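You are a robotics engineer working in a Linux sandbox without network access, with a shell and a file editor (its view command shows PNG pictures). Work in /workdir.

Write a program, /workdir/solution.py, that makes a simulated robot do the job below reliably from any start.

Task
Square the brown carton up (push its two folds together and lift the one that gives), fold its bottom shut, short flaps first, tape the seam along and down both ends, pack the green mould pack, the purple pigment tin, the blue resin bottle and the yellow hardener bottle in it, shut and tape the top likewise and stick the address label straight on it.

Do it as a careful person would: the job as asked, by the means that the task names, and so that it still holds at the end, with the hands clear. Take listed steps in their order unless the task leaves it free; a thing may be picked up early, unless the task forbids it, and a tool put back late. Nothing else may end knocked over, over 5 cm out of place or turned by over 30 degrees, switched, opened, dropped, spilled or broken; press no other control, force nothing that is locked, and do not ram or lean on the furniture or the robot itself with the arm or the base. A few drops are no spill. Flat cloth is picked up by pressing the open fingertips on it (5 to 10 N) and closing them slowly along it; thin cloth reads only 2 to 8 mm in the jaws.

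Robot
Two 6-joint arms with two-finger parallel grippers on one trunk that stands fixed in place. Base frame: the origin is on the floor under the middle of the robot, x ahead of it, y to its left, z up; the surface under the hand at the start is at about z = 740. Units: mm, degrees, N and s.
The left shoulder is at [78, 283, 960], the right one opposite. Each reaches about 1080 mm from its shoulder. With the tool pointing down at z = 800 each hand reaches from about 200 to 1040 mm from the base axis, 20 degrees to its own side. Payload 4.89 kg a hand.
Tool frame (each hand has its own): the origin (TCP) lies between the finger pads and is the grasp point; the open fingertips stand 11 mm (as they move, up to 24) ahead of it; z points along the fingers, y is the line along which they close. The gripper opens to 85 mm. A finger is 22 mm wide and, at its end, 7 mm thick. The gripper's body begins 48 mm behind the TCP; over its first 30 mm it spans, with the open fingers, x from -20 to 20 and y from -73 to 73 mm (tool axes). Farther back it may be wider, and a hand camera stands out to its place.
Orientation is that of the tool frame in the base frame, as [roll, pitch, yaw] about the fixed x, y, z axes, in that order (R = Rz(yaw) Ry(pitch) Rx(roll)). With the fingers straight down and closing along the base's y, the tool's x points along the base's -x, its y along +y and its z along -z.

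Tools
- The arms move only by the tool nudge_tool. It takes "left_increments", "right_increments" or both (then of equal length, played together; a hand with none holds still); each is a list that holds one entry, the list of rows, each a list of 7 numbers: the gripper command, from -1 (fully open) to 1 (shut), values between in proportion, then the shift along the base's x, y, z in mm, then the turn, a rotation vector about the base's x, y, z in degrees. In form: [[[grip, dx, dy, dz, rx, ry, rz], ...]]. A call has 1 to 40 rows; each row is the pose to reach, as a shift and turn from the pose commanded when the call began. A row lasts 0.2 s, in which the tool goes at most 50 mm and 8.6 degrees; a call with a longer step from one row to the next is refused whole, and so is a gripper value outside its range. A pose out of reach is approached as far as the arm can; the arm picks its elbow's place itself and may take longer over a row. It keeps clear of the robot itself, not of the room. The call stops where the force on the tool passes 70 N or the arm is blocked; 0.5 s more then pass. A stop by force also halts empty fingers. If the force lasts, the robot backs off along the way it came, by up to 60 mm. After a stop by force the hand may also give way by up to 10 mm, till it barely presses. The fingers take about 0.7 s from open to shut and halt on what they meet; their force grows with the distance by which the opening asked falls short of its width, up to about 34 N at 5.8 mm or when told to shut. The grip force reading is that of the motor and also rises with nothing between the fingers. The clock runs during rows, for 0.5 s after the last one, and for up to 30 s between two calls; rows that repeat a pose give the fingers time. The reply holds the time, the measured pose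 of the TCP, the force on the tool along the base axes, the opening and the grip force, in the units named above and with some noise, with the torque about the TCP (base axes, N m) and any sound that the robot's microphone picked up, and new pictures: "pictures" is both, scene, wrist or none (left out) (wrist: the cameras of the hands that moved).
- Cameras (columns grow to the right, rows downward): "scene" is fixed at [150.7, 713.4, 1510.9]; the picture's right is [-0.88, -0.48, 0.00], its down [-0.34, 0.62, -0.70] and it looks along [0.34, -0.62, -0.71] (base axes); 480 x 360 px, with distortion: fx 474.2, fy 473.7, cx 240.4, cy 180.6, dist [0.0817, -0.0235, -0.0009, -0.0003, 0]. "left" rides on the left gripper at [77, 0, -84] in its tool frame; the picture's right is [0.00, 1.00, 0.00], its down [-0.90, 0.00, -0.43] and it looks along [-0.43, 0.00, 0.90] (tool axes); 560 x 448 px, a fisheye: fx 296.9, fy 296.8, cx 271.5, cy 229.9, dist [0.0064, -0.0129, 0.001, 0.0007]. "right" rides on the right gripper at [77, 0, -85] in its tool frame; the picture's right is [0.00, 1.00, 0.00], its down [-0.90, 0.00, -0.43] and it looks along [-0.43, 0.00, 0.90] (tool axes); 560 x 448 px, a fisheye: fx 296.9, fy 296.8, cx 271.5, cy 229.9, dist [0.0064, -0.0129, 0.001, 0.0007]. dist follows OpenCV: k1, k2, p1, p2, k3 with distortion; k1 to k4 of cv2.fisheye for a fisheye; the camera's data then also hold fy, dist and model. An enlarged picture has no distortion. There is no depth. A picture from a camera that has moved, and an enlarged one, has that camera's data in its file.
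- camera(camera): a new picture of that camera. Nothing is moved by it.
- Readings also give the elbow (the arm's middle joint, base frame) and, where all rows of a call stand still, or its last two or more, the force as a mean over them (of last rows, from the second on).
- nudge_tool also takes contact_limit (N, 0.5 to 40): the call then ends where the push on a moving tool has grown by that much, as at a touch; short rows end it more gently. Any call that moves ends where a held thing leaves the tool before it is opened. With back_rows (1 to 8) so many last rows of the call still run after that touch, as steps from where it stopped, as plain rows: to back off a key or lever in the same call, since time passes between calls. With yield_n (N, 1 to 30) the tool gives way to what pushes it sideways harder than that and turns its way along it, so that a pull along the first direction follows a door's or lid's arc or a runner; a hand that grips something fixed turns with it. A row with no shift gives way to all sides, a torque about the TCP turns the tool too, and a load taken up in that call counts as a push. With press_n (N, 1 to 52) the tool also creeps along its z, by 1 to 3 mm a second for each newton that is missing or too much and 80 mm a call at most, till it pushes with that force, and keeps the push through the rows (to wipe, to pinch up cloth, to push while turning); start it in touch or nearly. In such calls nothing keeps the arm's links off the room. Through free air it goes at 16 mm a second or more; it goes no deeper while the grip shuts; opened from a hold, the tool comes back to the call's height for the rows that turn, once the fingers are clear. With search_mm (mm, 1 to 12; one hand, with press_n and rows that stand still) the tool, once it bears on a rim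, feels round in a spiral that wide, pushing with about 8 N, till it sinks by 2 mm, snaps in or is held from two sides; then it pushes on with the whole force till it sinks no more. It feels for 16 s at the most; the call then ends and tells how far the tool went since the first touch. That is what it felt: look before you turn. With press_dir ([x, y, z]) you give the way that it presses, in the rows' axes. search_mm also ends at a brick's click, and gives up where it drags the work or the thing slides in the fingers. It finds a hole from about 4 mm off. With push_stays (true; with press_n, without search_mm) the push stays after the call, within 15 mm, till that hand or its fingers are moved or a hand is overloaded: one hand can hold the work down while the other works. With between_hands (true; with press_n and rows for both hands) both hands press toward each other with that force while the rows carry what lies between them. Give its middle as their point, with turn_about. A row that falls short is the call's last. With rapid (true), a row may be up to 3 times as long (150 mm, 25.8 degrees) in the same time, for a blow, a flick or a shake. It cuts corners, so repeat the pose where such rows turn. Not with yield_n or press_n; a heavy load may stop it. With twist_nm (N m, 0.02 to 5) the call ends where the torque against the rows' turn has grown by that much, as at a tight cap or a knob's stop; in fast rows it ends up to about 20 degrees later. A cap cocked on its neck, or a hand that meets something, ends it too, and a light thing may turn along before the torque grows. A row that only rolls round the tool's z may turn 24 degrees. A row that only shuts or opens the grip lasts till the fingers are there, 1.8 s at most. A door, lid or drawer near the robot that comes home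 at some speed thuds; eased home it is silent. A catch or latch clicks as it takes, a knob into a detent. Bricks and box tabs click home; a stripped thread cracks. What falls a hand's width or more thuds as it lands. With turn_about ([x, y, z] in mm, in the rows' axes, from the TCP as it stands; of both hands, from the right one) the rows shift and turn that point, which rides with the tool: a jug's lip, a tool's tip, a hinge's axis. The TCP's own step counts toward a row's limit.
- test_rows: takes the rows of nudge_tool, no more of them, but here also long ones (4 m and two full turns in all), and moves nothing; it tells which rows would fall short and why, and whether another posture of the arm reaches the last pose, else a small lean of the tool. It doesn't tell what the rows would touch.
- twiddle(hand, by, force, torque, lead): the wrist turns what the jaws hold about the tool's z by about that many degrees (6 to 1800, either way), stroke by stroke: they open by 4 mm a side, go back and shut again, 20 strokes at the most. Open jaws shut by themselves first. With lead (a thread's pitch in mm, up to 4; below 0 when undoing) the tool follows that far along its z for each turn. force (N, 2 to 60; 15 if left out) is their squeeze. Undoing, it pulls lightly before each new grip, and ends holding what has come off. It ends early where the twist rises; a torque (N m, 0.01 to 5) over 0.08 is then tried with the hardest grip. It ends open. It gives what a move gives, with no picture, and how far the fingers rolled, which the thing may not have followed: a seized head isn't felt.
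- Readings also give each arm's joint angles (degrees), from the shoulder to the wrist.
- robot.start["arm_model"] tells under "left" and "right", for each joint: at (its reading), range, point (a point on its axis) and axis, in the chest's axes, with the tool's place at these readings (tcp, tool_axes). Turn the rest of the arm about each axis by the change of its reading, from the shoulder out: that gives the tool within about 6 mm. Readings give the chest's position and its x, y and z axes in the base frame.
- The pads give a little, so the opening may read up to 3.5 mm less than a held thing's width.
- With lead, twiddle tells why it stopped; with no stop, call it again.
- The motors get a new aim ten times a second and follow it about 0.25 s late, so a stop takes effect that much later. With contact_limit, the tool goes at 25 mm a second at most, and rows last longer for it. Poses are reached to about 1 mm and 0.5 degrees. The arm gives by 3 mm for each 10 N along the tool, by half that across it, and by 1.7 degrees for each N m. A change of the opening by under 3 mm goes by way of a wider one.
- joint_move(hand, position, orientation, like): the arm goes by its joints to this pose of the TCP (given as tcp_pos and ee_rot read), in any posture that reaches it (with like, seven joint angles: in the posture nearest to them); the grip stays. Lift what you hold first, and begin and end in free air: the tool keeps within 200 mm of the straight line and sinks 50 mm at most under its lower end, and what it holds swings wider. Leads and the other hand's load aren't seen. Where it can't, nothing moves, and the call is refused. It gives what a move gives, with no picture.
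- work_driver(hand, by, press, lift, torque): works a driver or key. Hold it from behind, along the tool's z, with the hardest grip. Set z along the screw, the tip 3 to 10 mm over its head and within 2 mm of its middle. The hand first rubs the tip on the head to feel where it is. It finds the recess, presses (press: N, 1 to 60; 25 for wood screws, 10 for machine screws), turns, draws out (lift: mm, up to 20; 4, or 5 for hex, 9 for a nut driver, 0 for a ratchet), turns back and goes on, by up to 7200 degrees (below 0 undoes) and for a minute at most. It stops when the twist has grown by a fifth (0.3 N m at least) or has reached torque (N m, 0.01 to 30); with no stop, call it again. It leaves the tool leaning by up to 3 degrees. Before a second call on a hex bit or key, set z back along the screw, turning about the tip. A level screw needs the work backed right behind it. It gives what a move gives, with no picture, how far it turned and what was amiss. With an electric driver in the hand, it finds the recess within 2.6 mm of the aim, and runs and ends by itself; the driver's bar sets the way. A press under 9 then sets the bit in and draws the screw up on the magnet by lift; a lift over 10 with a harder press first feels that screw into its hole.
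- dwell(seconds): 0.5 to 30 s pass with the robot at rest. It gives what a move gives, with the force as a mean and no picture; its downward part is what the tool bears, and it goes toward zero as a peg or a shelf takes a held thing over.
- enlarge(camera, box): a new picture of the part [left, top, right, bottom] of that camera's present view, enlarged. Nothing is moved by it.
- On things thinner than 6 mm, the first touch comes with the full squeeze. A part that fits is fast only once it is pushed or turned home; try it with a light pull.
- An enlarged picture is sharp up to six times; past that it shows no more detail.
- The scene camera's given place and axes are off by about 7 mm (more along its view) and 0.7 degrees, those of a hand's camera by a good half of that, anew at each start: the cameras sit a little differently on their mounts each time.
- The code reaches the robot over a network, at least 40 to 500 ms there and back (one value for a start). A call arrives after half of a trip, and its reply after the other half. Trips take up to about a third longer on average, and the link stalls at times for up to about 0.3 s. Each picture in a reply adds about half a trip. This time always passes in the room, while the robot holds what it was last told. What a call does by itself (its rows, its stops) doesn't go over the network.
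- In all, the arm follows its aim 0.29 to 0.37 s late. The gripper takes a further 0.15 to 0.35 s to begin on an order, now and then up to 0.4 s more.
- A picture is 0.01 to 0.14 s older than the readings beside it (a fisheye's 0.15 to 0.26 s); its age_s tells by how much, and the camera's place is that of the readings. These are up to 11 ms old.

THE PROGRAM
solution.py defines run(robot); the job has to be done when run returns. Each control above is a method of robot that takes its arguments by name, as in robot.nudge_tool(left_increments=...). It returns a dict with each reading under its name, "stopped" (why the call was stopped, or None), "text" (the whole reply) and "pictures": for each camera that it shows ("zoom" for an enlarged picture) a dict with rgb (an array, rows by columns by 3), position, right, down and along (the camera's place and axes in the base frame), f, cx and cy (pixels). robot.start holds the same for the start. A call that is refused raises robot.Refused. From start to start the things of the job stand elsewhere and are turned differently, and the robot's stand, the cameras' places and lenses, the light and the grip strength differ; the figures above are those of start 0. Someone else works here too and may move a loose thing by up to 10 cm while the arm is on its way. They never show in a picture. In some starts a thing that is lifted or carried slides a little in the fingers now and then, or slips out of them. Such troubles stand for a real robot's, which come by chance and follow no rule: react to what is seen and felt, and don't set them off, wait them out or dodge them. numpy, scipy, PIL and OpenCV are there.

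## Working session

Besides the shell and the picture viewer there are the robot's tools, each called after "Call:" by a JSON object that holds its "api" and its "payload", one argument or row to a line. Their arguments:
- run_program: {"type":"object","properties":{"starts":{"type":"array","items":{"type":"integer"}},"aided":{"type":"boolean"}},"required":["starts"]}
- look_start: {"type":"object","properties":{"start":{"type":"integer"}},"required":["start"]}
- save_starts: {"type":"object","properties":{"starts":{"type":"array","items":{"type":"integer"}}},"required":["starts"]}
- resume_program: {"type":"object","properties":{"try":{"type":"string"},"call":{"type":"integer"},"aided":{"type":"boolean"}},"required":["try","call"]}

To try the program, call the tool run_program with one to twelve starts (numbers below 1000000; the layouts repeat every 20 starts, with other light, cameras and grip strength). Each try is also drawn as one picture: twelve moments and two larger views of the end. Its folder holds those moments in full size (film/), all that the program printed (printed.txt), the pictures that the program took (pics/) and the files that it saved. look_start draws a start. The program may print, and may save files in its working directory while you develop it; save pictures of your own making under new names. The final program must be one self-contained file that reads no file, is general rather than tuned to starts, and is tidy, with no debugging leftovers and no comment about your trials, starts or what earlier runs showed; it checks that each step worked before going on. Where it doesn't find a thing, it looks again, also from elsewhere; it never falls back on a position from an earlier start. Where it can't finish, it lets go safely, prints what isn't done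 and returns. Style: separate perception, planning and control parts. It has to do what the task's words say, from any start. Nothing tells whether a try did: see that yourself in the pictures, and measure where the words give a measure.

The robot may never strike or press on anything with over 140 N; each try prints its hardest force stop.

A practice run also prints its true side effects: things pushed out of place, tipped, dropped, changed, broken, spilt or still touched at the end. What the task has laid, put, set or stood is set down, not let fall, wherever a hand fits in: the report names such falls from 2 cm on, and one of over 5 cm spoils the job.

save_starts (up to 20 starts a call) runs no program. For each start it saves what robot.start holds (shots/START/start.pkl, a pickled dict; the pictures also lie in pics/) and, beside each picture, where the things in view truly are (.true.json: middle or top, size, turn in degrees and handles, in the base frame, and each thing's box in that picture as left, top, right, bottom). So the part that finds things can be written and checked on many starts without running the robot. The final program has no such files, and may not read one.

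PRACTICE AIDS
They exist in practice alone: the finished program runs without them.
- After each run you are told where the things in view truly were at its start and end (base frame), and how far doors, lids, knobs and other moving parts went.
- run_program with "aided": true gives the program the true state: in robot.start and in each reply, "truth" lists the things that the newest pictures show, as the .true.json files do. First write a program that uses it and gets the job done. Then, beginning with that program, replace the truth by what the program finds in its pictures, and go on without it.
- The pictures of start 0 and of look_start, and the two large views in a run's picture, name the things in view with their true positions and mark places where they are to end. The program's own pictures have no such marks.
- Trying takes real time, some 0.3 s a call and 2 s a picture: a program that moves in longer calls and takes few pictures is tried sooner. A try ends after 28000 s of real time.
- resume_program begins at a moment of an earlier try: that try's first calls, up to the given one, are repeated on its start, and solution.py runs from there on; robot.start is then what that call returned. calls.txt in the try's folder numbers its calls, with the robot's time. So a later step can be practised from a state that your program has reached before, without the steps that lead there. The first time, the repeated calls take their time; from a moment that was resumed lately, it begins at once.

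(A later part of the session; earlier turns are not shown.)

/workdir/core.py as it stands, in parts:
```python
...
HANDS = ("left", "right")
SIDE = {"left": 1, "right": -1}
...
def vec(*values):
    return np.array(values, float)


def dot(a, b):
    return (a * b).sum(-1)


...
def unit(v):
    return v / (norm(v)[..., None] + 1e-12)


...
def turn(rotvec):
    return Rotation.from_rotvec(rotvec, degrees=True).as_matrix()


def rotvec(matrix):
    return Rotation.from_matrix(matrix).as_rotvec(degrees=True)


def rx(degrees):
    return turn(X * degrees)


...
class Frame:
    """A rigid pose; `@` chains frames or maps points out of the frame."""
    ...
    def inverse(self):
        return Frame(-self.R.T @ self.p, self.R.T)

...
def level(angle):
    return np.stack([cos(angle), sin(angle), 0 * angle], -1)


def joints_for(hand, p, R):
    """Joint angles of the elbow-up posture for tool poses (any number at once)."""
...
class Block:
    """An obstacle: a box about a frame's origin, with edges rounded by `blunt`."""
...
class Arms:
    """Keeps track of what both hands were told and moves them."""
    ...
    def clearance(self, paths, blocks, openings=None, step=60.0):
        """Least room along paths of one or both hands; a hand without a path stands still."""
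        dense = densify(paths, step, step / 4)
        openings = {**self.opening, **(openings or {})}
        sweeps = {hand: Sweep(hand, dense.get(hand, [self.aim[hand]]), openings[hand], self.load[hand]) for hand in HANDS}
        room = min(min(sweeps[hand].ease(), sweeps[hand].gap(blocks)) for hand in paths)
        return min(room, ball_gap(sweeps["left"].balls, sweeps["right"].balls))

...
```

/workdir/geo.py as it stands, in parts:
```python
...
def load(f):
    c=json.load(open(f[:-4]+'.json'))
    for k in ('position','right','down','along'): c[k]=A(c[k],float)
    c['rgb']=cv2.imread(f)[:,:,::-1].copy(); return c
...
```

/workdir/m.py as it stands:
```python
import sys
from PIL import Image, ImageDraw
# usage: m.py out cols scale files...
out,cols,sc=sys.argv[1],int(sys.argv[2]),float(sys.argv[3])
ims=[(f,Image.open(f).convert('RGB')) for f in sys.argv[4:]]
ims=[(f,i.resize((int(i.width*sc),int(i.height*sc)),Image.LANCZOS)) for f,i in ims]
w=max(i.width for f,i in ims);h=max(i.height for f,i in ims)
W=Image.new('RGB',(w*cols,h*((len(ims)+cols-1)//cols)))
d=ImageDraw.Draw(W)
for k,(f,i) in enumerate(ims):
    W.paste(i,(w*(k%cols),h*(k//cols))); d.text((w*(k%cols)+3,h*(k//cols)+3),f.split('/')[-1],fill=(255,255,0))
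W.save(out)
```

Call:
{"api": "resume_program", "payload": {
  "try": "041_start3",
  "call": 406,
  "aided": true
}}

```text
start 3: the program ran to its end; ended at 919 s after 32 calls; force stops 0; side effects: none; picture: runs/042_start3/film.png
truly, at the start (base frame, mm): brown carton middle [484.0, 70.0, 742.0], turned -93.0 degrees; green mould pack middle [357.0, -225.0, 761.0], turned -91.0 degrees; brown carton inside top [440.0, 72.0, 808.0], turned -93.0 degrees; purple pigment tin middle [335.0, -40.0, 756.0], turned 156.0 degrees; blue resin bottle middle [656.0, -36.0, 780.0], turned -128.0 degrees; yellow hardener bottle middle [556.0, -219.0, 775.0], turned -7.0 degrees; address label middle [655.0, -194.0, 815.0], turned -86.0 degrees; upper cottage storey middle [535.0, -308.0, 767.0], turned -110.0 degrees; red cottage roof middle [632.0, -338.0, 771.0], turned -90.0 degrees; lower cottage storey middle [457.0, -353.0, 763.0], turned -75.0 degrees; red tape gun middle [503.0, 263.0, 769.0], turned 3.0 degrees; label feeder middle [735.0, -189.0, 808.0], turned -86.0 degrees; garden base middle [532.0, -538.0, 753.0], turned -90.0 degrees; red turret top middle [382.0, -293.0, 754.0], turned -90.0 degrees; brown carton left top flap middle [566.0, 96.0, 748.0], turned to 0.0 degrees (shut 90.0, open 0.0); battery tea light middle [372.0, -373.0, 757.0], turned -90.0 degrees
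truly, at the end (base frame, mm): brown carton middle [495.0, 90.0, 792.0], turned -1.0 degrees; address label middle [494.0, -8.0, 845.0], turned -92.0 degrees; brown carton front top flap middle [495.0, 57.0, 843.0], turned to 90.2 degrees (shut 90.0, open 0.0); brown carton left top flap middle [431.0, 25.0, 839.0], turned to 89.9 degrees (shut 90.0, open 0.0); brown carton back top flap middle [494.0, -10.0, 843.0], turned to 89.9 degrees (shut 90.0, open 0.0); brown carton right top flap middle [558.0, 22.0, 839.0], turned to 89.9 degrees (shut 90.0, open 0.0); brown carton left wall middle [397.0, 25.0, 793.0], turned to 89.7 degrees (shut 90.0, open 0.0); brown carton back wall middle [493.0, -44.0, 793.0], turned to 90.3 degrees (shut 90.0, open 0.0); brown carton right wall middle [591.0, 21.0, 793.0], turned to 89.7 degrees (shut 90.0, open 0.0); lower cottage storey middle [457.0, -353.0, 763.0], turned -75.0 degrees; upper cottage storey middle [535.0, -308.0, 767.0], turned -110.0 degrees; red turret top middle [382.0, -293.0, 754.0], turned -90.0 degrees; battery tea light middle [381.0, -374.0, 757.0], turned -92.0 degrees; red tape gun middle [499.0, 267.0, 769.0], turned 4.0 degrees; fir tree middle [377.0, -456.0, 773.0], turned -90.0 degrees; red cottage roof middle [632.0, -338.0, 771.0], turned -90.0 degrees
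truly, parts that move: brown carton left top flap turns from 90 (shut) to 0 (open) degrees: 0 at the start, 0 to 90 on the way, 89.9 at the end; brown carton back wall turns from 90 (shut) to 0 (open) degrees: 90.3 at the start, 90.3 to 90.3 on the way, 90.3 at the end; brown carton back top flap turns from 90 (shut) to 0 (open) degrees: 90.1 at the start, 89.9 to 90.1 on the way, 89.9 at the end; brown carton front top flap turns from 90 (shut) to 0 (open) degrees: 90.3 at the start, 90.2 to 90.3 on the way, 90.2 at the end; brown carton left wall turns from 90 (shut) to 0 (open) degrees: 89.7 at the start, 89.7 to 89.7 on the way, 89.7 at the end; brown carton right top flap turns from 90 (shut) to 0 (open) degrees: 89.9 at the start, 89.9 to 89.9 on the way, 89.9 at the end; brown carton right wall turns from 90 (shut) to 0 (open) degrees: 89.7 at the start, 89.7 to 89.7 on the way, 89.7 at the end
5; (20, 30, 90) 31; (20, 30, -90) 31; (30, 0, 0) 42; (30, 0, 180) 42; (30, 0, 90) 33; (30, 0, -90) 33; (30, 15, 0) 42; (30, 15, 180) 39; (30, 15, 90) 33; (30, 15, -90) 33; (30, 30, 0) 41; (30, 30, 180) 28; (30, 30, 90) 32; (30, 30, -90) 32; (10, 0, 180) 40.1116305121821
stopped in row 5 (left hand): the force on the tool changed by as much as was asked; the commanded pose now lies on the row's line, as far along as the tool got
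press t884 l p[518.  -6. 871.] e[0. 0. 0.] F[-0.4 -0.6 -0.1] T[ 0.02 -0.02 -0.01] o20.5
press t884 r p[440.  -9. 871.] e[0.2 0.  0. ] F[ 0.5 -0.6  0. ] T[ 0.02 -0.02 -0.03] o0.6
    [([497.0, -8.0, 855.0], -92.0, 4, [845.0, 866.0])] None
open t886 l p[517.  -6. 871.] e[-0.1  0.   0. ] F[-0.4 -0.2 -0.5] T[ 0.03  0.   -0.02] o20.5
open t886 r p[440.  -9. 871.] e[ 0.1  0.  -0.3] F[0.1 0.  0. ] T[-0.04  0.01  0.  ] o16.2
    [([495.0, -8.0, 852.0], -92.0, 8, [845.0, 859.0])] None
back t888 r p[436.  -8. 872.] e[ 1.5  0.6 -0.3] F[ 0.1  0.2 -0.8] T[0.02 0.01 0.  ] o16.2
    [([494.0, -8.0, 851.0], -92.0, 7, [845.0, 857.0])] None
back t890 r p[429.  -9. 872.] e[ 0.8 -0.2 -1.2] F[-0.1  0.   0. ] T[ 0.03 -0.03 -0.01] o16.2
    [([494.0, -8.0, 849.0], -92.0, 0, [845.0, 853.0])] None
back t892 r p[423.  -9. 873.] e[ 0.9  0.  -1.2] F[ 1.1 -0.7  0.5] T[0.01 0.01 0.  ] o16.2
    [([494.0, -8.0, 846.0], -92.0, 0, [845.0, 848.0])] None
back t894 r p[416.  -8. 875.] e[ 0.4  0.2 -0.1] F[ 0.6 -0.2  0.3] T[-0.01  0.01 -0.04] o16.2
    [([494.0, -8.0, 846.0], -92.0, 0, [845.0, 848.0])] None
    [([494.0, -8.0, 846.0], -92.0, 0, [845.0, 848.0])] None
    [([494.0, -8.0, 846.0], -92.0, 0, [845.0, 848.0])] None
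stopped in row 5 (left hand): the force on the tool changed by as much as was asked; the commanded pose now lies on the row's line, as far along as the tool got
press t904 l p[464.  -8. 871.] e[0. 0. 0.] F[-0.9 -1.1  1.7] T[ 0.05  0.   -0.02] o20.5
stopped in row 5 (left hand): the force on the tool changed by as much as was asked; the commanded pose now lies on the row's line, as far along as the tool got
press t908 l p[497. -12. 871.] e[0. 0. 0.] F[0.2 0.1 2.1] T[0.04 0.01 0.  ] o20.5
stopped in row 4 (left hand): the force on the tool changed by as much as was asked; the commanded pose now lies on the row's line, as far along as the tool got
press t912 l p[531. -10. 871.] e[0. 0. 0.] F[-1.1  0.4  0.9] T[ 0.04 -0.01 -0.01] o20.5
    [([494.0, -8.0, 845.0], -92.0, 0, [845.0, 846.0])] None
    [([494.0, -8.0, 845.0], -92.0, 0, [845.0, 846.0])] None
```

```bash
cd /workdir; python3 m.py v/a.png 4 0.8 runs/042_start3/pics/*.png
```

```text
(no output)
```

View /workdir/v/a.png

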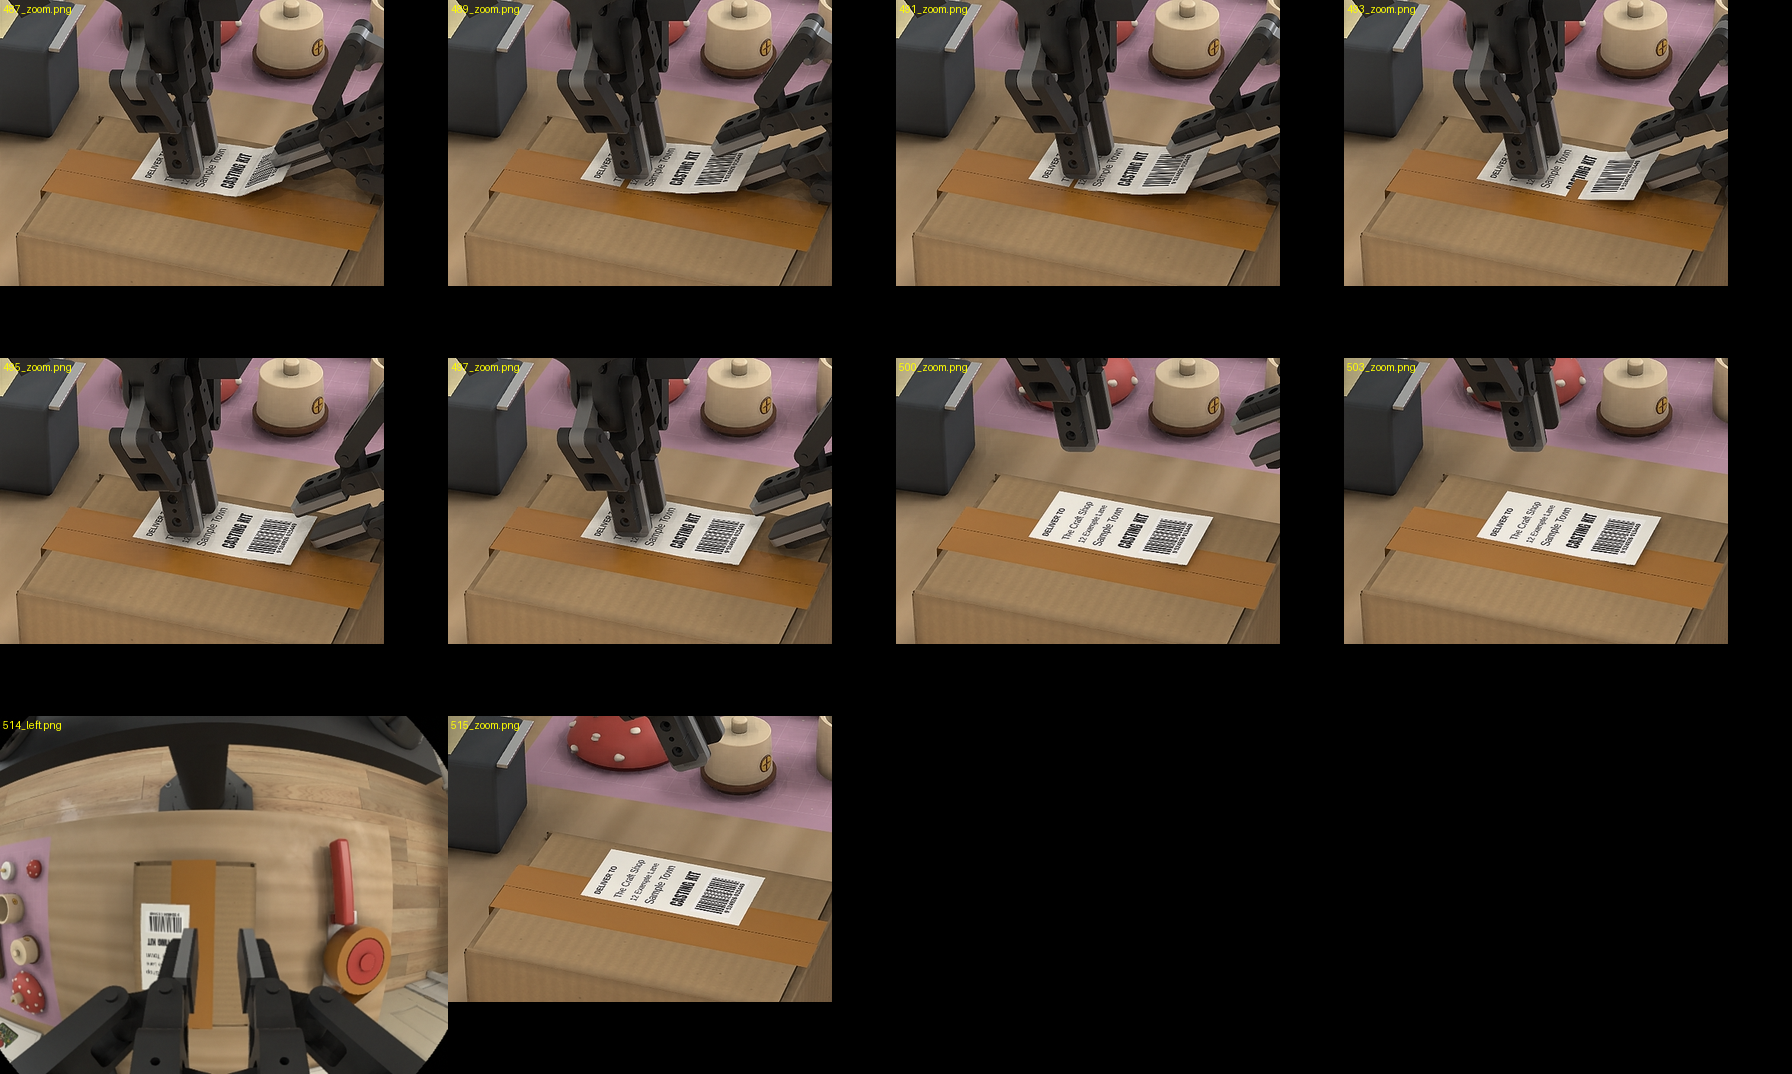

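```bash
cd /workdir
for r in 021 023 032 033 034 036 037; do echo "== $r"; tail -n +3 runs/${r}_start3/solution.py; done; cat lay.py
```

```text
== 021
def run(robot):
    a=resume(robot); T=layout(3); B=list(blocks_of(T).values()); k=scenecam(3)
    U0=Frame([479,-24,808.5],rz(-3)); size=vec(232,197,137)
    U1=Frame((480,20,856),ry(90))
    P=carry_paths(U0,U1,98.5,-35,25,15,size); print(a.clearance(whole(P),B,{h:60 for h in HANDS}))
    carry(a,P,B,U0,size)
    U0=Frame(U1.p); U1=Frame(U1.p,rz(-90)); size=vec(137,197,232)
    P=carry_paths(U0,U1,98.5,0,25,4,size); print(a.clearance(whole(P),B,{h:60 for h in HANDS}))
    carry(a,P,B,U0,size)
    look=lambda:zoom(robot,U1.p+30*Z,55,k)
    fold(a,U1,95,47,133,45,15,14,B,look=look)
    fold(a,Frame(U1.p),65,51,92,38,28,60,B,look=look)
== 023
def run(robot):
    a=resume(robot); T=layout(3); Bd=blocks_of(T); B=list(Bd.values()); k=scenecam(3)
    K=Frame((480,22,856),rz(-90))
    look=lambda:zoom(robot,K.p+30*Z,55,k)
    P=lambda ths,out=0:{h:[flap_pose(K,h,95,47,th,48,np.interp(th,[110,140],[15,10]),14,out) for th in ths] for h in HANDS}
    a.move(P([50]))
    for last,dw in ((133,12),(146,0),(146,8)):
        a.move(P([75,90,105,120,last-6,last]),speed=60,hold=1); show(a,last); angles(look())
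        if dw: a.reply=robot.dwell(seconds=dw); show(a,'dwell')
        a.move(P([last-10,120,105,90,75,60]),speed=80); angles(look())
    a.move({h:[a.aim[h]+100*Z] for h in HANDS})
    K=Frame(K.p); P=lambda ths,out=0:{h:[flap_pose(K,h,65,51,th,np.interp(th,[30,90],[50,40]),30,60,out) for th in ths] for h in HANDS}
    p=P([0],15); a.travel({h:p[h][0]+50*Z for h in HANDS},B+[Block(K,(200,140,232))],{h:60 for h in HANDS}); a.move(p)
    for ths in ([0,10,20],[35,50],[65,80,93]):
        s=a.follow(P(ths),speed=50,hold=2,contact_limit=14); show(a,ths[-1]); angles(look())
        if s: print(s); return
    a.reply=robot.dwell(seconds=3)
    a.move(P([75,60,45,30]),speed=60); a.move({h:[a.aim[h]+110*Z+Y*SIDE[h]*40] for h in HANDS}); angles(look())
== 032
def run(robot):
    a=resume(robot); k=scenecam(3); T=layout(3); Bd=blocks_of(T); B=list(Bd.values())
    a.travel({'left':Frame((450,300,1100),DOWN)},B+[Block(Frame((483,24,824)),(200,140,170))])
    U=Frame((482.5,24.5,856))
    def paths(U0,U1,alpha,lift):
        def hand(h,U,gap,w=60):
            s=SIDE[h]; return U@fingertip(vec(0,s*(68.5+gap),0),ry(alpha)@rx(-25*s)@rz(-90*s)@DOWN,w,-1)
        Us=[U0]+[Frame((U0.p[0]+(U1.p[0]-U0.p[0])*t,U0.p[1],740+lift),ry(90*t)) for t in np.linspace(0,1,10)]+[U1+5*Z]
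        return dict(near={h:[hand(h,U0+90*Z,35),hand(h,U0,22)] for h in HANDS},squeeze={h:[hand(h,U0,-3.5)] for h in HANDS},
          carry={h:[hand(h,U,-3.5) for U in Us] for h in HANDS},down={h:[hand(h,U1+-1*Z,-3.5)] for h in HANDS},
          off={h:[hand(h,U1,8),hand(h,U1,22)] for h in HANDS},away={h:[hand(h,U1+120*Z,40)] for h in HANDS})
    for U0,U1,size in ((U,Frame((515,24.5,740+98.5),ry(90)),(200,140,110)),(Frame((515,24.5,740+98.5)),Frame((490,24.5,793),ry(90)),(230,140,200))):
        sc={al:a.clearance(whole(paths(U0,U1,al,215)),B,{h:60 for h in HANDS}) for al in range(-60,0,5)}; print({k:round(v) for k,v in sc.items()})
        carry(a,paths(U0,U1,max(sc,key=sc.get),215),B,U0,size)
    angles(zoom(robot,(490,25,850),60,k))
== 033
def run(robot):
    a=resume(robot); k=scenecam(3); T=layout(3); Bd=blocks_of(T); B=list(Bd.values())
    K=Frame((490.5,26,792.5),rz(-.5)); look=lambda:zoom(robot,K.p+50*Z,60,k)
    splay(a,K,B,110,look)
    a.travel({'left':Frame((450,450,1100),DOWN)},B)
    for n,w,d,spot,push in (('green mould pack',55,22,(-18,0),-1),('purple pigment tin',41,20,(20,0),1),('blue resin bottle',38,42,(0,28),0),('yellow hardener bottle',31,38,(0,-30),0)):
        t=T[n]; Bd.pop(n)
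        pack(a,K,list(Bd.values()),Frame((*t['centre'][:2],740),rz(t['yaw'])),t['size'][2],w,d,spot,push,look)
        print(n,K.inverse()@TR[n]['centre'],TR[n].get('tilt'))
== 034
def run(robot):
    a=resume(robot); k=scenecam(3); T=layout(3); Bd=blocks_of(T); B=list(Bd.values())
    K=Frame((490,24.5,792.5),rz(0)); look=lambda:zoom(robot,K.p+50*Z,60,k)
    for n,w,d,spot,lean in (('green mould pack',55,22,(-58,0),-21),('purple pigment tin',41,20,(60,0),21),('blue resin bottle',38,42,(0,26),0),('yellow hardener bottle',31,38,(0,-30),0)):
        t=T[n]; Bd.pop(n)
        pack(a,K,list(Bd.values()),Frame((*t['centre'][:2],740),rz(t['yaw'])),t['size'][2],w,d,spot,lean,look)
        print(n,K.inverse()@TR[n]['centre'],TR[n].get('tilt'))
== 036
def run(robot):
    a=resume(robot); k=scenecam(3); T=layout(3); Bd=blocks_of(T); B=[b for n,b in Bd.items() if n.split()[-1] not in ('pack','tin','bottle')]
    K=Frame((489,24,792.5),rz(0)); look=lambda:zoom(robot,K.p+50*Z,60,k); box=Block(K+30*Z,(200,260,170))
    S=K@Frame(R=rz(-90))
    P=lambda ths,out=0:{h:[flap_pose(S,h,95,47,th,48,np.interp(th,[60,120],[15,10]),14,out) for th in ths] for h in HANDS}
    def ang():
        note(look()); print('   t%.0f'%a.reply['clock'],[TR[f'brown carton {s} top flap']['now'] for s in ('left','right')])
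    p=P([65]); a.travel({h:p[h][0]+80*Z for h in HANDS},B+[box],{h:14 for h in HANDS}); a.move(p); ang()
    for last,dw in ((138,0),(138,0),(138,10),(138,30),(138,30),(146,10)):
        a.move(P([75,90,100,110,120,130,last]),speed=60,hold=1); print(last,dw); ang()
        if dw: a.reply=robot.dwell(seconds=dw); show(a,'dw')
        a.move(P([125,110,95,80,65]),speed=60); ang()
== 037
def run(robot):
    a=resume(robot); k=scenecam(3); T=layout(3); Bd=blocks_of(T); B=[b for n,b in Bd.items() if n.split()[-1] not in ('pack','tin','bottle')]
    K=Frame((488.5,25,792.5),rz(0)); look=lambda:zoom(robot,K.p+50*Z,60,k); box=Block(K,(200,150,232))
    S=K@Frame(R=rz(-90))
    a.move({h:[a.aim[h]+110*Z+S.R[:,1]*SIDE[h]*40] for h in HANDS})
    P=lambda ths,out=0:{h:[flap_pose(K,h,65,51,th,np.interp(th,[30,84],[50,40]),30,60,out) for th in ths] for h in HANDS}
    p=P([-4],12); a.travel({h:p[h][0]+40*Z+SIDE[h]*40*Y for h in HANDS},B+[box],{h:60 for h in HANDS}); a.move(p)
    for ths in ([0,15,30],[45],[60,75,84]):
        print(a.follow(P(ths),speed=50,hold=2,contact_limit=25)); show(a,ths[-1]); angles(look())
    a.move({h:[a.aim[h]+25*Z+K.R[:,1]*SIDE[h]*15,a.aim[h]+120*Z+K.R[:,1]*SIDE[h]*80] for h in HANDS},speed=100); angles(look())
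    L=T['address label']; print(L,T['label feeder'])
    a.travel({'left':Frame((450,450,1100),DOWN)},B+[box])
    for p,R in (((600,-200,930),ry(10)@DOWN),((560,-200,880),ry(-20)@DOWN),((660,-290,880),rx(20)@rz(90)@DOWN)):
        try: a.travel({'right':Frame(p,R)},B+[box],{'right':85}); robot.camera(camera='right')
        except Failed as e: print(e)
from dev import *
import glob
def layout(s):
    T={}
    for f in glob.glob(f'/workdir/shots/{s}/pics/*.true.json'):
        for t in json.load(open(f))['things']: T[t['name']]=t
    i=T['brown carton inside']; Q=Rz(i['yaw']+90); C=A([*i['top'][:2],740.])+Q@A([45,0,0])
    return T,C,Q
if __name__=='__main__':
  W=np.full((4*400,5*400,3),255,np.uint8)
  for s in range(20):
    T,C,Q=layout(s); im=W[s//5*400:s//5*400+400,s%5*400:s%5*400+400]
    px=lambda p:(int(220-p[1]*.4),int(400-(p[0]-50)*.4))
    def box(c,yaw,sx,sy,col):
        cv2.polylines(im,[A([px(A(c)+Rz(yaw)@A([a*sx/2,b*sy/2,0])) for a,b in((1,1),(1,-1),(-1,-1),(-1,1))])],True,col,1,cv2.LINE_AA)
    yaw=T['brown carton inside']['yaw']; box(C+Q@A([0,-65,0]),yaw,320,232,(150,90,0)); box(C+Q@A([0,-65,0]),yaw,320,101,(150,90,0))
    o=[]
    for n,t in T.items():
        if 'size' not in t or 'brown' in n: continue
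        col={'gre':(0,150,0),'pur':(150,0,150),'blu':(0,0,255),'yel':(200,180,0)}.get(n[:3],(90,90,90))
        if n=='red tape gun':
            g=lambda x,y:A(t['centre'])+Rz(t['yaw'])@A([x,y,0]); cv2.circle(im,px(g(36,8)),22,(255,0,0)); cv2.circle(im,px(g(141,-51)),5,(255,0,0)); box(g(-90,-18),t['yaw'],125,22,(255,0,0))
        else: box(t['centre'],t['yaw'],*t['size'][:2],col)
        if n[:3] in('gre','pur','blu','yel'): o.append(n[:3]+str((Q.T@(A(t['centre'])-C)+[0,65,0])[:2].round().astype(int)))
    for y in(420,-420): cv2.circle(im,px([60,y]),25,(0,0,0))
    cv2.putText(im,str(s),(5,20),0,.7,(0,0,0)); cv2.rectangle(im,(0,0),(399,399),(0,0,0))
  cv2.imwrite('v/a.png',W[:,:,::-1])
```

```bash
cd /workdir; tail -n +3 runs/035_start3/solution.py; python3 lay.py; cp v/a.png v/layouts.png; python3 - <<'E'
import pickle
s=pickle.load(open('shots/0/start.pkl','rb')); print(s.keys()); print({k:(v if k!='rgb' else v.shape) for k,v in s['pictures']['left'].items()}); print(s['text'][:1500])
import cv2; print(cv2.__version__, hasattr(cv2,'SIFT_create'))
for i in range(20):
    s=pickle.load(open(f'shots/{i}/start.pkl','rb')); print(i,s['left_tcp_pos'],s['left_ee_rot'],s['right_tcp_pos'],s['right_ee_rot'],s['chest position'] if 'chest position' in s else '')
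E
```

```text
def run(robot):
    a=resume(robot); k=scenecam(3); T=layout(3); Bd=blocks_of(T); B=[b for n,b in Bd.items() if n.split()[-1] not in ('pack','tin','bottle')]
    K=Frame((490,24,792.5),rz(0)); look=lambda:zoom(robot,K.p+50*Z,60,k); box=Block(K+30*Z,(200,260,170))
    S=K@Frame(R=rz(-90))
    P=lambda ths,out=0:{h:[flap_pose(S,h,95,47,th,48,np.interp(th,[60,120],[15,10]),14,out) for th in ths] for h in HANDS}
    p=P([0],20); a.travel({h:p[h][0]+50*Z for h in HANDS},B+[box],{h:14 for h in HANDS}); a.move(p)
    a.move(P([0,15,30,45,60,75,90,100,110,120]),speed=50,hold=1); show(a,120); angles(look())
    a.move(P([130,138]),speed=30,hold=2); show(a,138); angles(look())
    robot.dwell(seconds=5)
    a.move(P(np.arange(125,60,-15)),speed=60); a.move({h:[a.aim[h]+110*Z+S.R[:,1]*SIDE[h]*40] for h in HANDS}); angles(look())
    P=lambda ths,out=0:{h:[flap_pose(K,h,65,51,th,np.interp(th,[30,84],[50,40]),np.interp(th,[-40,0],[42,30]),60,out) for th in ths] for h in HANDS}
    p=P([-62],12); a.travel({h:p[h][0]+40*Z+SIDE[h]*40*Y for h in HANDS},B+[box],{h:60 for h in HANDS}); a.move(p); show(a,'by'); angles(look())
    for ths in ([-60,-45,-30],[-15,0,15,30],[45,60,75,84]):
        print(a.follow(P(ths),speed=50,hold=2,contact_limit=14)); show(a,ths[-1]); angles(look())
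    a.move({h:[a.aim[h]+25*Z+K.R[:,1]*SIDE[h]*15,a.aim[h]+120*Z+K.R[:,1]*SIDE[h]*80] for h in HANDS},speed=100); angles(look())
dict_keys(['stopped', 'text', 'clock', 'left_tcp_pos', 'left_ee_rot', 'left_ft_force', 'left_ft_torque', 'left_opening', 'left_grasp_force', 'left_joint angles', 'left_elbow', 'right_tcp_pos', 'right_ee_rot', 'right_ft_force', 'right_ft_torque', 'right_opening', 'right_grasp_force', 'right_joint angles', 'right_elbow', 'chest position', 'chest axes', 'pictures', 'arm_model'])
{'position': array([ 553.4,  359.6, 1164.2]), 'right': array([0.0013, 1.    , 0.0015]), 'down': array([ 0.903 , -0.0018,  0.4298]), 'along': array([ 4.298e-01,  8.000e-04, -9.030e-01]), 'f': 296.9, 'cx': 271.5, 'cy': 229.9, 'fy': 296.8, 'dist': array([ 0.0064, -0.0129,  0.001 ,  0.0007]), 'model': 'fisheye', 'age_s': 0.201, 'rgb': (448, 560, 3)}
clock: 0.0
left_tcp_pos: [630.6, 358.3, 1082.2]
left_ee_rot: [180.0, 0.0, -180.0]
left_ft_force: [0.1, 0.5, -0.3]
left_ft_torque: [0.02, -0.01, 0.02]
left_opening: 85.4
left_grasp_force: 0.1
left_joint angles: [-7.3, 9.5, 0.0, 88.6, 98.1, 90.0, -7.3]
left_elbow: [129.7, 422.4, 1379.3]
right_tcp_pos: [574.5, -198.6, 1061.5]
right_ee_rot: [180.0, 0.0, 180.0]
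right_ft_force: [0.1, 0.2, 0.4]
right_ft_torque: [-0.01, 0.02, 0.0]
right_opening: 85.3
right_grasp_force: 0.1
right_joint angles: [9.5, 8.1, 0.0, 93.3, 101.4, 90.0, 9.5]
right_elbow: [119.2, -403.7, 1382.5]
chest position: [-0.1, 0.1, 960.1]
chest axes: [[1.0, 0.0, 0.0], [0.0, 1.0, 0.0], [0.0, 0.0, 1.0]]
4.12.0 True
0 [630.6, 358.3, 1082.2] [180.0, 0.0, -180.0] [574.5, -198.6, 1061.5] [180.0, 0.0, 180.0] [-0.1, 0.1, 960.1]
1 [576.5, 216.4, 1059.1] [180.0, 0.0, -179.9] [561.9, -387.8, 1035.7] [-179.9, 0.0, -179.9] [-0.0, -0.1, 960.2]
2 [580.9, 274.0, 1021.9] [180.0, 0.0, -179.9] [728.9, -331.7, 1000.7] [-180.0, 0.0, -179.9] [0.1, -0.0, 960.1]
3 [574.5, 245.4, 1080.4] [180.0, 0.0, -179.9] [596.1, -328.7, 1041.1] [180.0, 0.0, -180.0] [-0.0, -0.0, 960.1]
4 [556.5, 65.3, 1022.9] [180.0, 0.0, 180.0] [588.1, -385.9, 1058.5] [-179.9, 0.0, -179.9] [-0.1, -0.0, 960.1]
5 [511.6, 339.0, 1010.6] [180.0, 0.0, -180.0] [579.6, -141.0, 1054.7] [-180.0, 0.0, -180.0] [0.1, -0.0, 959.9]
6 [547.6, 119.2, 1054.4] [-180.0, 0.0, -179.9] [571.2, -352.0, 1036.5] [180.0, 0.0, -180.0] [0.0, -0.2, 959.9]
7 [553.6, 87.3, 1001.6] [180.0, 0.0, -180.0] [587.9, -517.8, 1008.8] [-180.0, 0.0, 180.0] [0.1, -0.0, 960.2]
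8 [651.4, 463.1, 1037.7] [-180.0, 0.0, 180.0] [595.4, -121.6, 1010.4] [-180.0, 0.0, -180.0] [0.2, -0.0, 960.0]
9 [540.4, 344.1, 1005.5] [180.0, 0.0, -180.0] [590.5, -213.3, 1063.2] [-180.0, 0.0, 180.0] [-0.1, 0.0, 959.9]
10 [581.4, 308.9, 1046.2] [-180.0, 0.0, 180.0] [681.2, -239.1, 995.0] [-180.0, 0.0, -180.0] [-0.1, -0.1, 960.1]
11 [623.7, 296.3, 1050.6] [-180.0, 0.0, 180.0] [675.5, -233.3, 1022.3] [180.0, 0.0, 180.0] [-0.0, 0.1, 960.0]
12 [560.3, 289.0, 1053.3] [180.0, 0.0, 180.0] [535.0, -166.6, 1088.1] [180.0, 0.0, 180.0] [0.0, -0.0, 960.0]
13 [624.9, 491.7, 1004.2] [180.0, 0.0, 180.0] [594.9, -35.4, 997.8] [-180.0, 0.0, 180.0] [0.0, 0.0, 959.9]
14 [649.8, 474.2, 1012.1] [-180.0, 0.0, 180.0] [549.7, -109.6, 1058.3] [-180.0, 0.0, -180.0] [0.2, -0.2, 960.1]
15 [659.3, 365.4, 994.0] [180.0, 0.0, -180.0] [583.1, -286.0, 1090.0] [180.0, 0.0, 180.0] [0.0, -0.1, 960.0]
16 [608.0, 278.0, 1086.2] [-180.0, 0.0, 180.0] [672.9, -334.7, 1053.0] [-180.0, 0.0, -180.0] [0.0, -0.1, 960.0]
17 [562.7, 299.2, 1066.1] [180.0, 0.0, 180.0] [521.0, -207.1, 1066.6] [-180.0, 0.0, 180.0] [0.2, 0.1, 960.2]
18 [603.4, 394.2, 1098.1] [180.0, 0.0, -180.0] [548.3, -116.2, 1075.1] [180.0, 0.0, 180.0] [-0.0, 0.1, 960.1]
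19 [616.8, 156.5, 1030.9] [180.0, 0.0, 180.0] [631.1, -391.7, 1082.4] [-180.0, 0.0, 180.0] [0.0, 0.0, 960.1]
```

View /workdir/v/layouts.png

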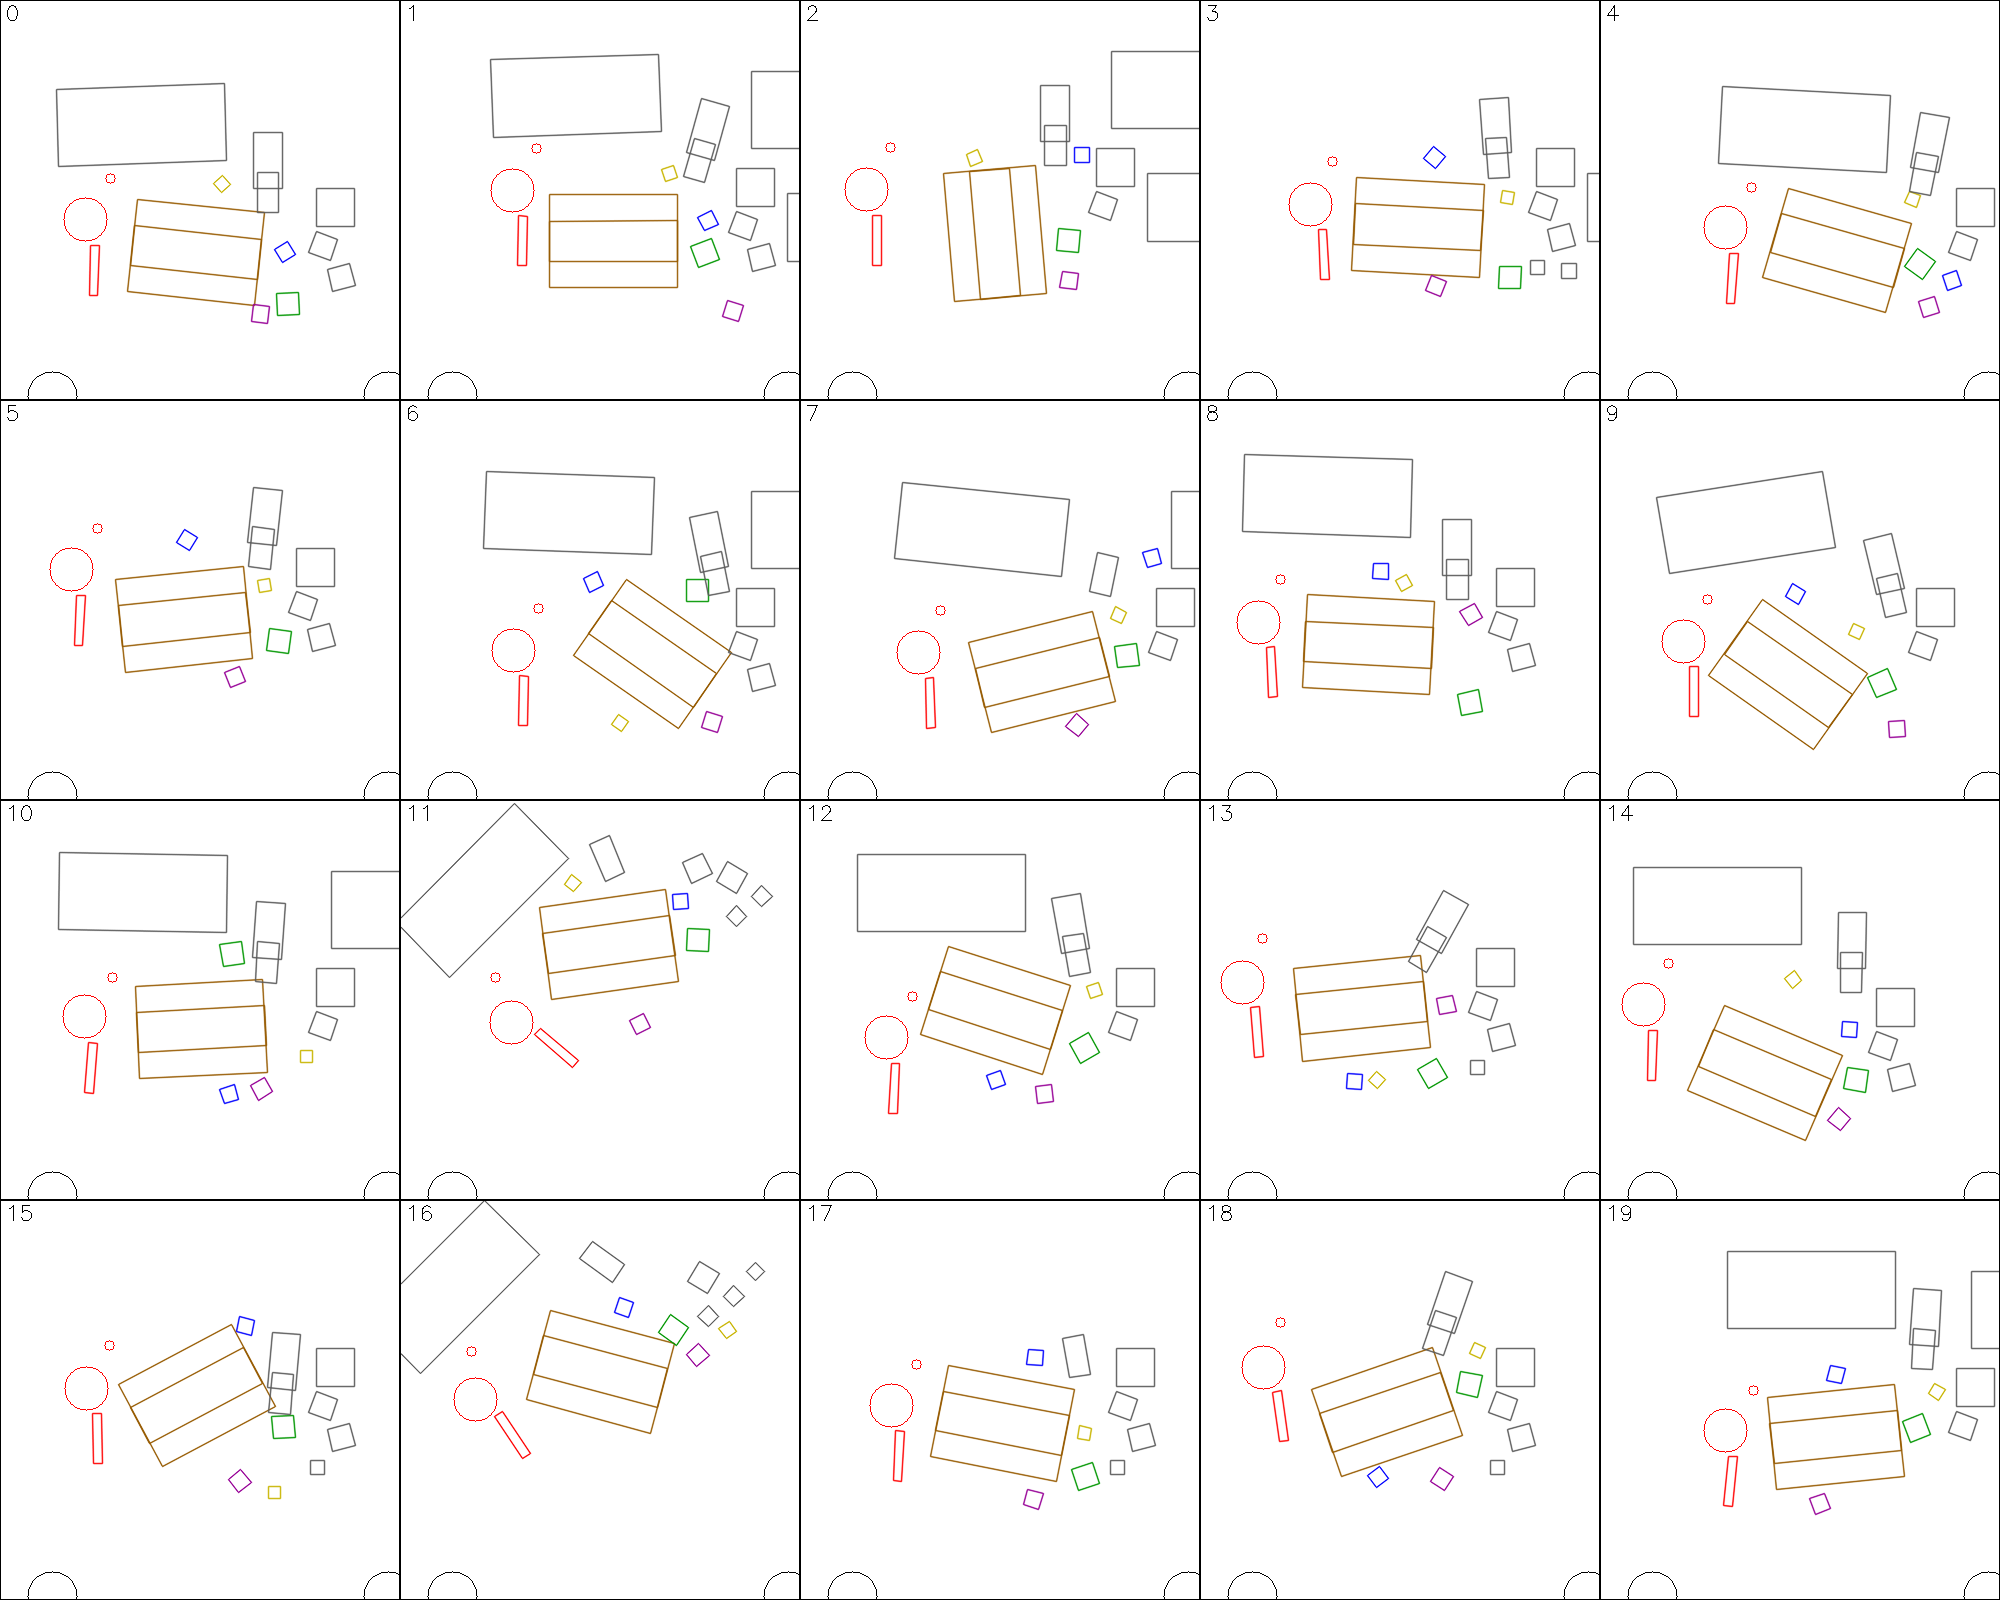

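```bash
cd /workdir; python3 m.py v/a.png 5 0.7 $(for i in $(seq 0 19); do echo shots/$i/pics/000_right.png; done)
```

```text
(no output)
```

View /workdir/v/a.png

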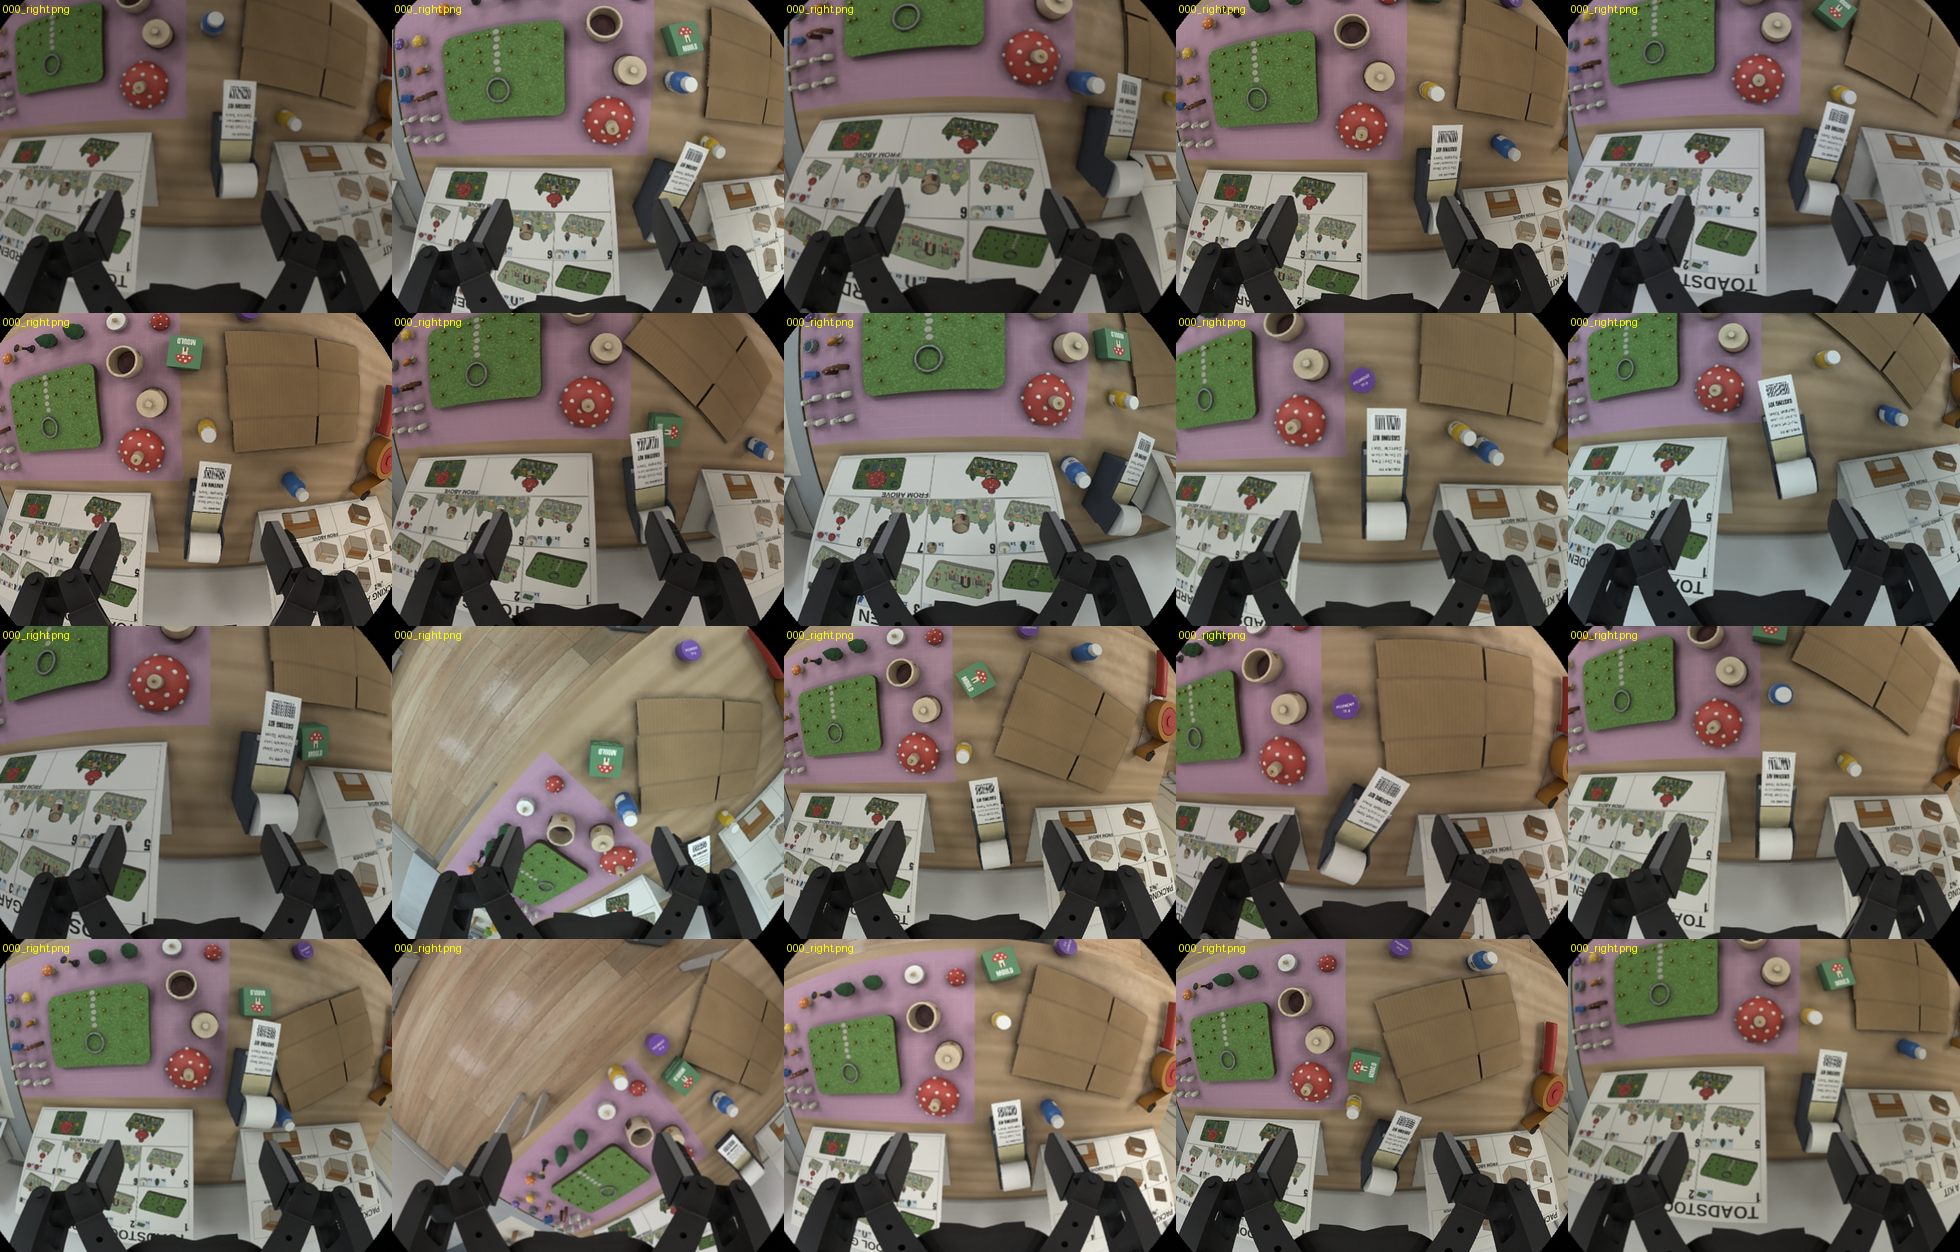

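```bash
cd /workdir; cat >> core.py <<'E'


EYE = Frame((77, 0, -85), np.array([[0, 1, 0], [-0.903, 0, -0.43], [-0.43, 0, 0.903]]).T)
EYE.R = turn(rotvec(EYE.R))


def viewpoint(eye, target, facing, above=8):
    """Tool pose that puts the hand's camera at `eye` with the target a little above the picture's middle.

    `facing` is the heading from the camera toward the fingers."""
    along = unit(np.asarray(target, float) - eye)
    right = unit(np.cross(level(np.float64(facing)) + Z * dot(level(np.float64(facing)), along), along))
    R = np.column_stack([right, np.cross(along, right), along]) @ rx(-above)
    return Frame(eye, R) @ EYE.inverse()
E
cat > t1.py <<'E'
from dbg import *
class R: start=pickle.load(open('shots/0/start.pkl','rb'))
a=Arms(R)
ST=[((330,270,1230),(520,200),0),((560,420,1220),(600,130),-70),((760,300,1230),(560,180),-130),((470,130,1130),(470,110),-20),((420,330,1160),(760,220),10),((640,170,1230),(680,60),-60)]
for e,t,f in ST:
    P={h:viewpoint(vec(*e)*(1,SIDE[h],1),vec(t[0],t[1]*SIDE[h],740),f*SIDE[h]) for h in HANDS}
    print(P['left'].p,P['left'].R[:,2],joints_for('left',P['left'].p,P['left'].R),[round(a.clearance({h:[P[h]]},[Block(Frame((800,0,740)),(700,2000,540))])) for h in HANDS],round(a.clearance({h:[P[h]] for h in HANDS},[])))
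E
python3 t1.py
```

```text
[ 412.   256.4 1151. ] [ 0.1 -0.1 -1. ] [ -0.2 -21.3 107.1  89.4  82.7  -2.3] [129, 129] 129
[ 581.8  327.7 1155.6] [-0.  -0.3 -1. ] [-11.3   2.6  85.5  84.   76.  -84. ] [127, 127] 127
[ 693.7  243.3 1155.6] [-0.2 -0.  -1. ] [   3.6   28.6   49.8   68.3   89.4 -129.1] [120, 120] 120
[ 515.   108.3 1026.8] [-0.3  0.1 -1. ] [19.3 16.6 85.2 85.3 87.6 -1.5] [3, 3] 72
[ 522.   317.6 1109. ] [ 0.4 -0.2 -0.9] [-14.1 -17.4 117.3 117.3  71.3  -7.5] [75, 75] 142
[ 671.6  106.8 1139.6] [-0.1  0.  -1. ] [ 16.3  29.1  52.4  76.9  91.3 -44.2] [87, 87] 84
```

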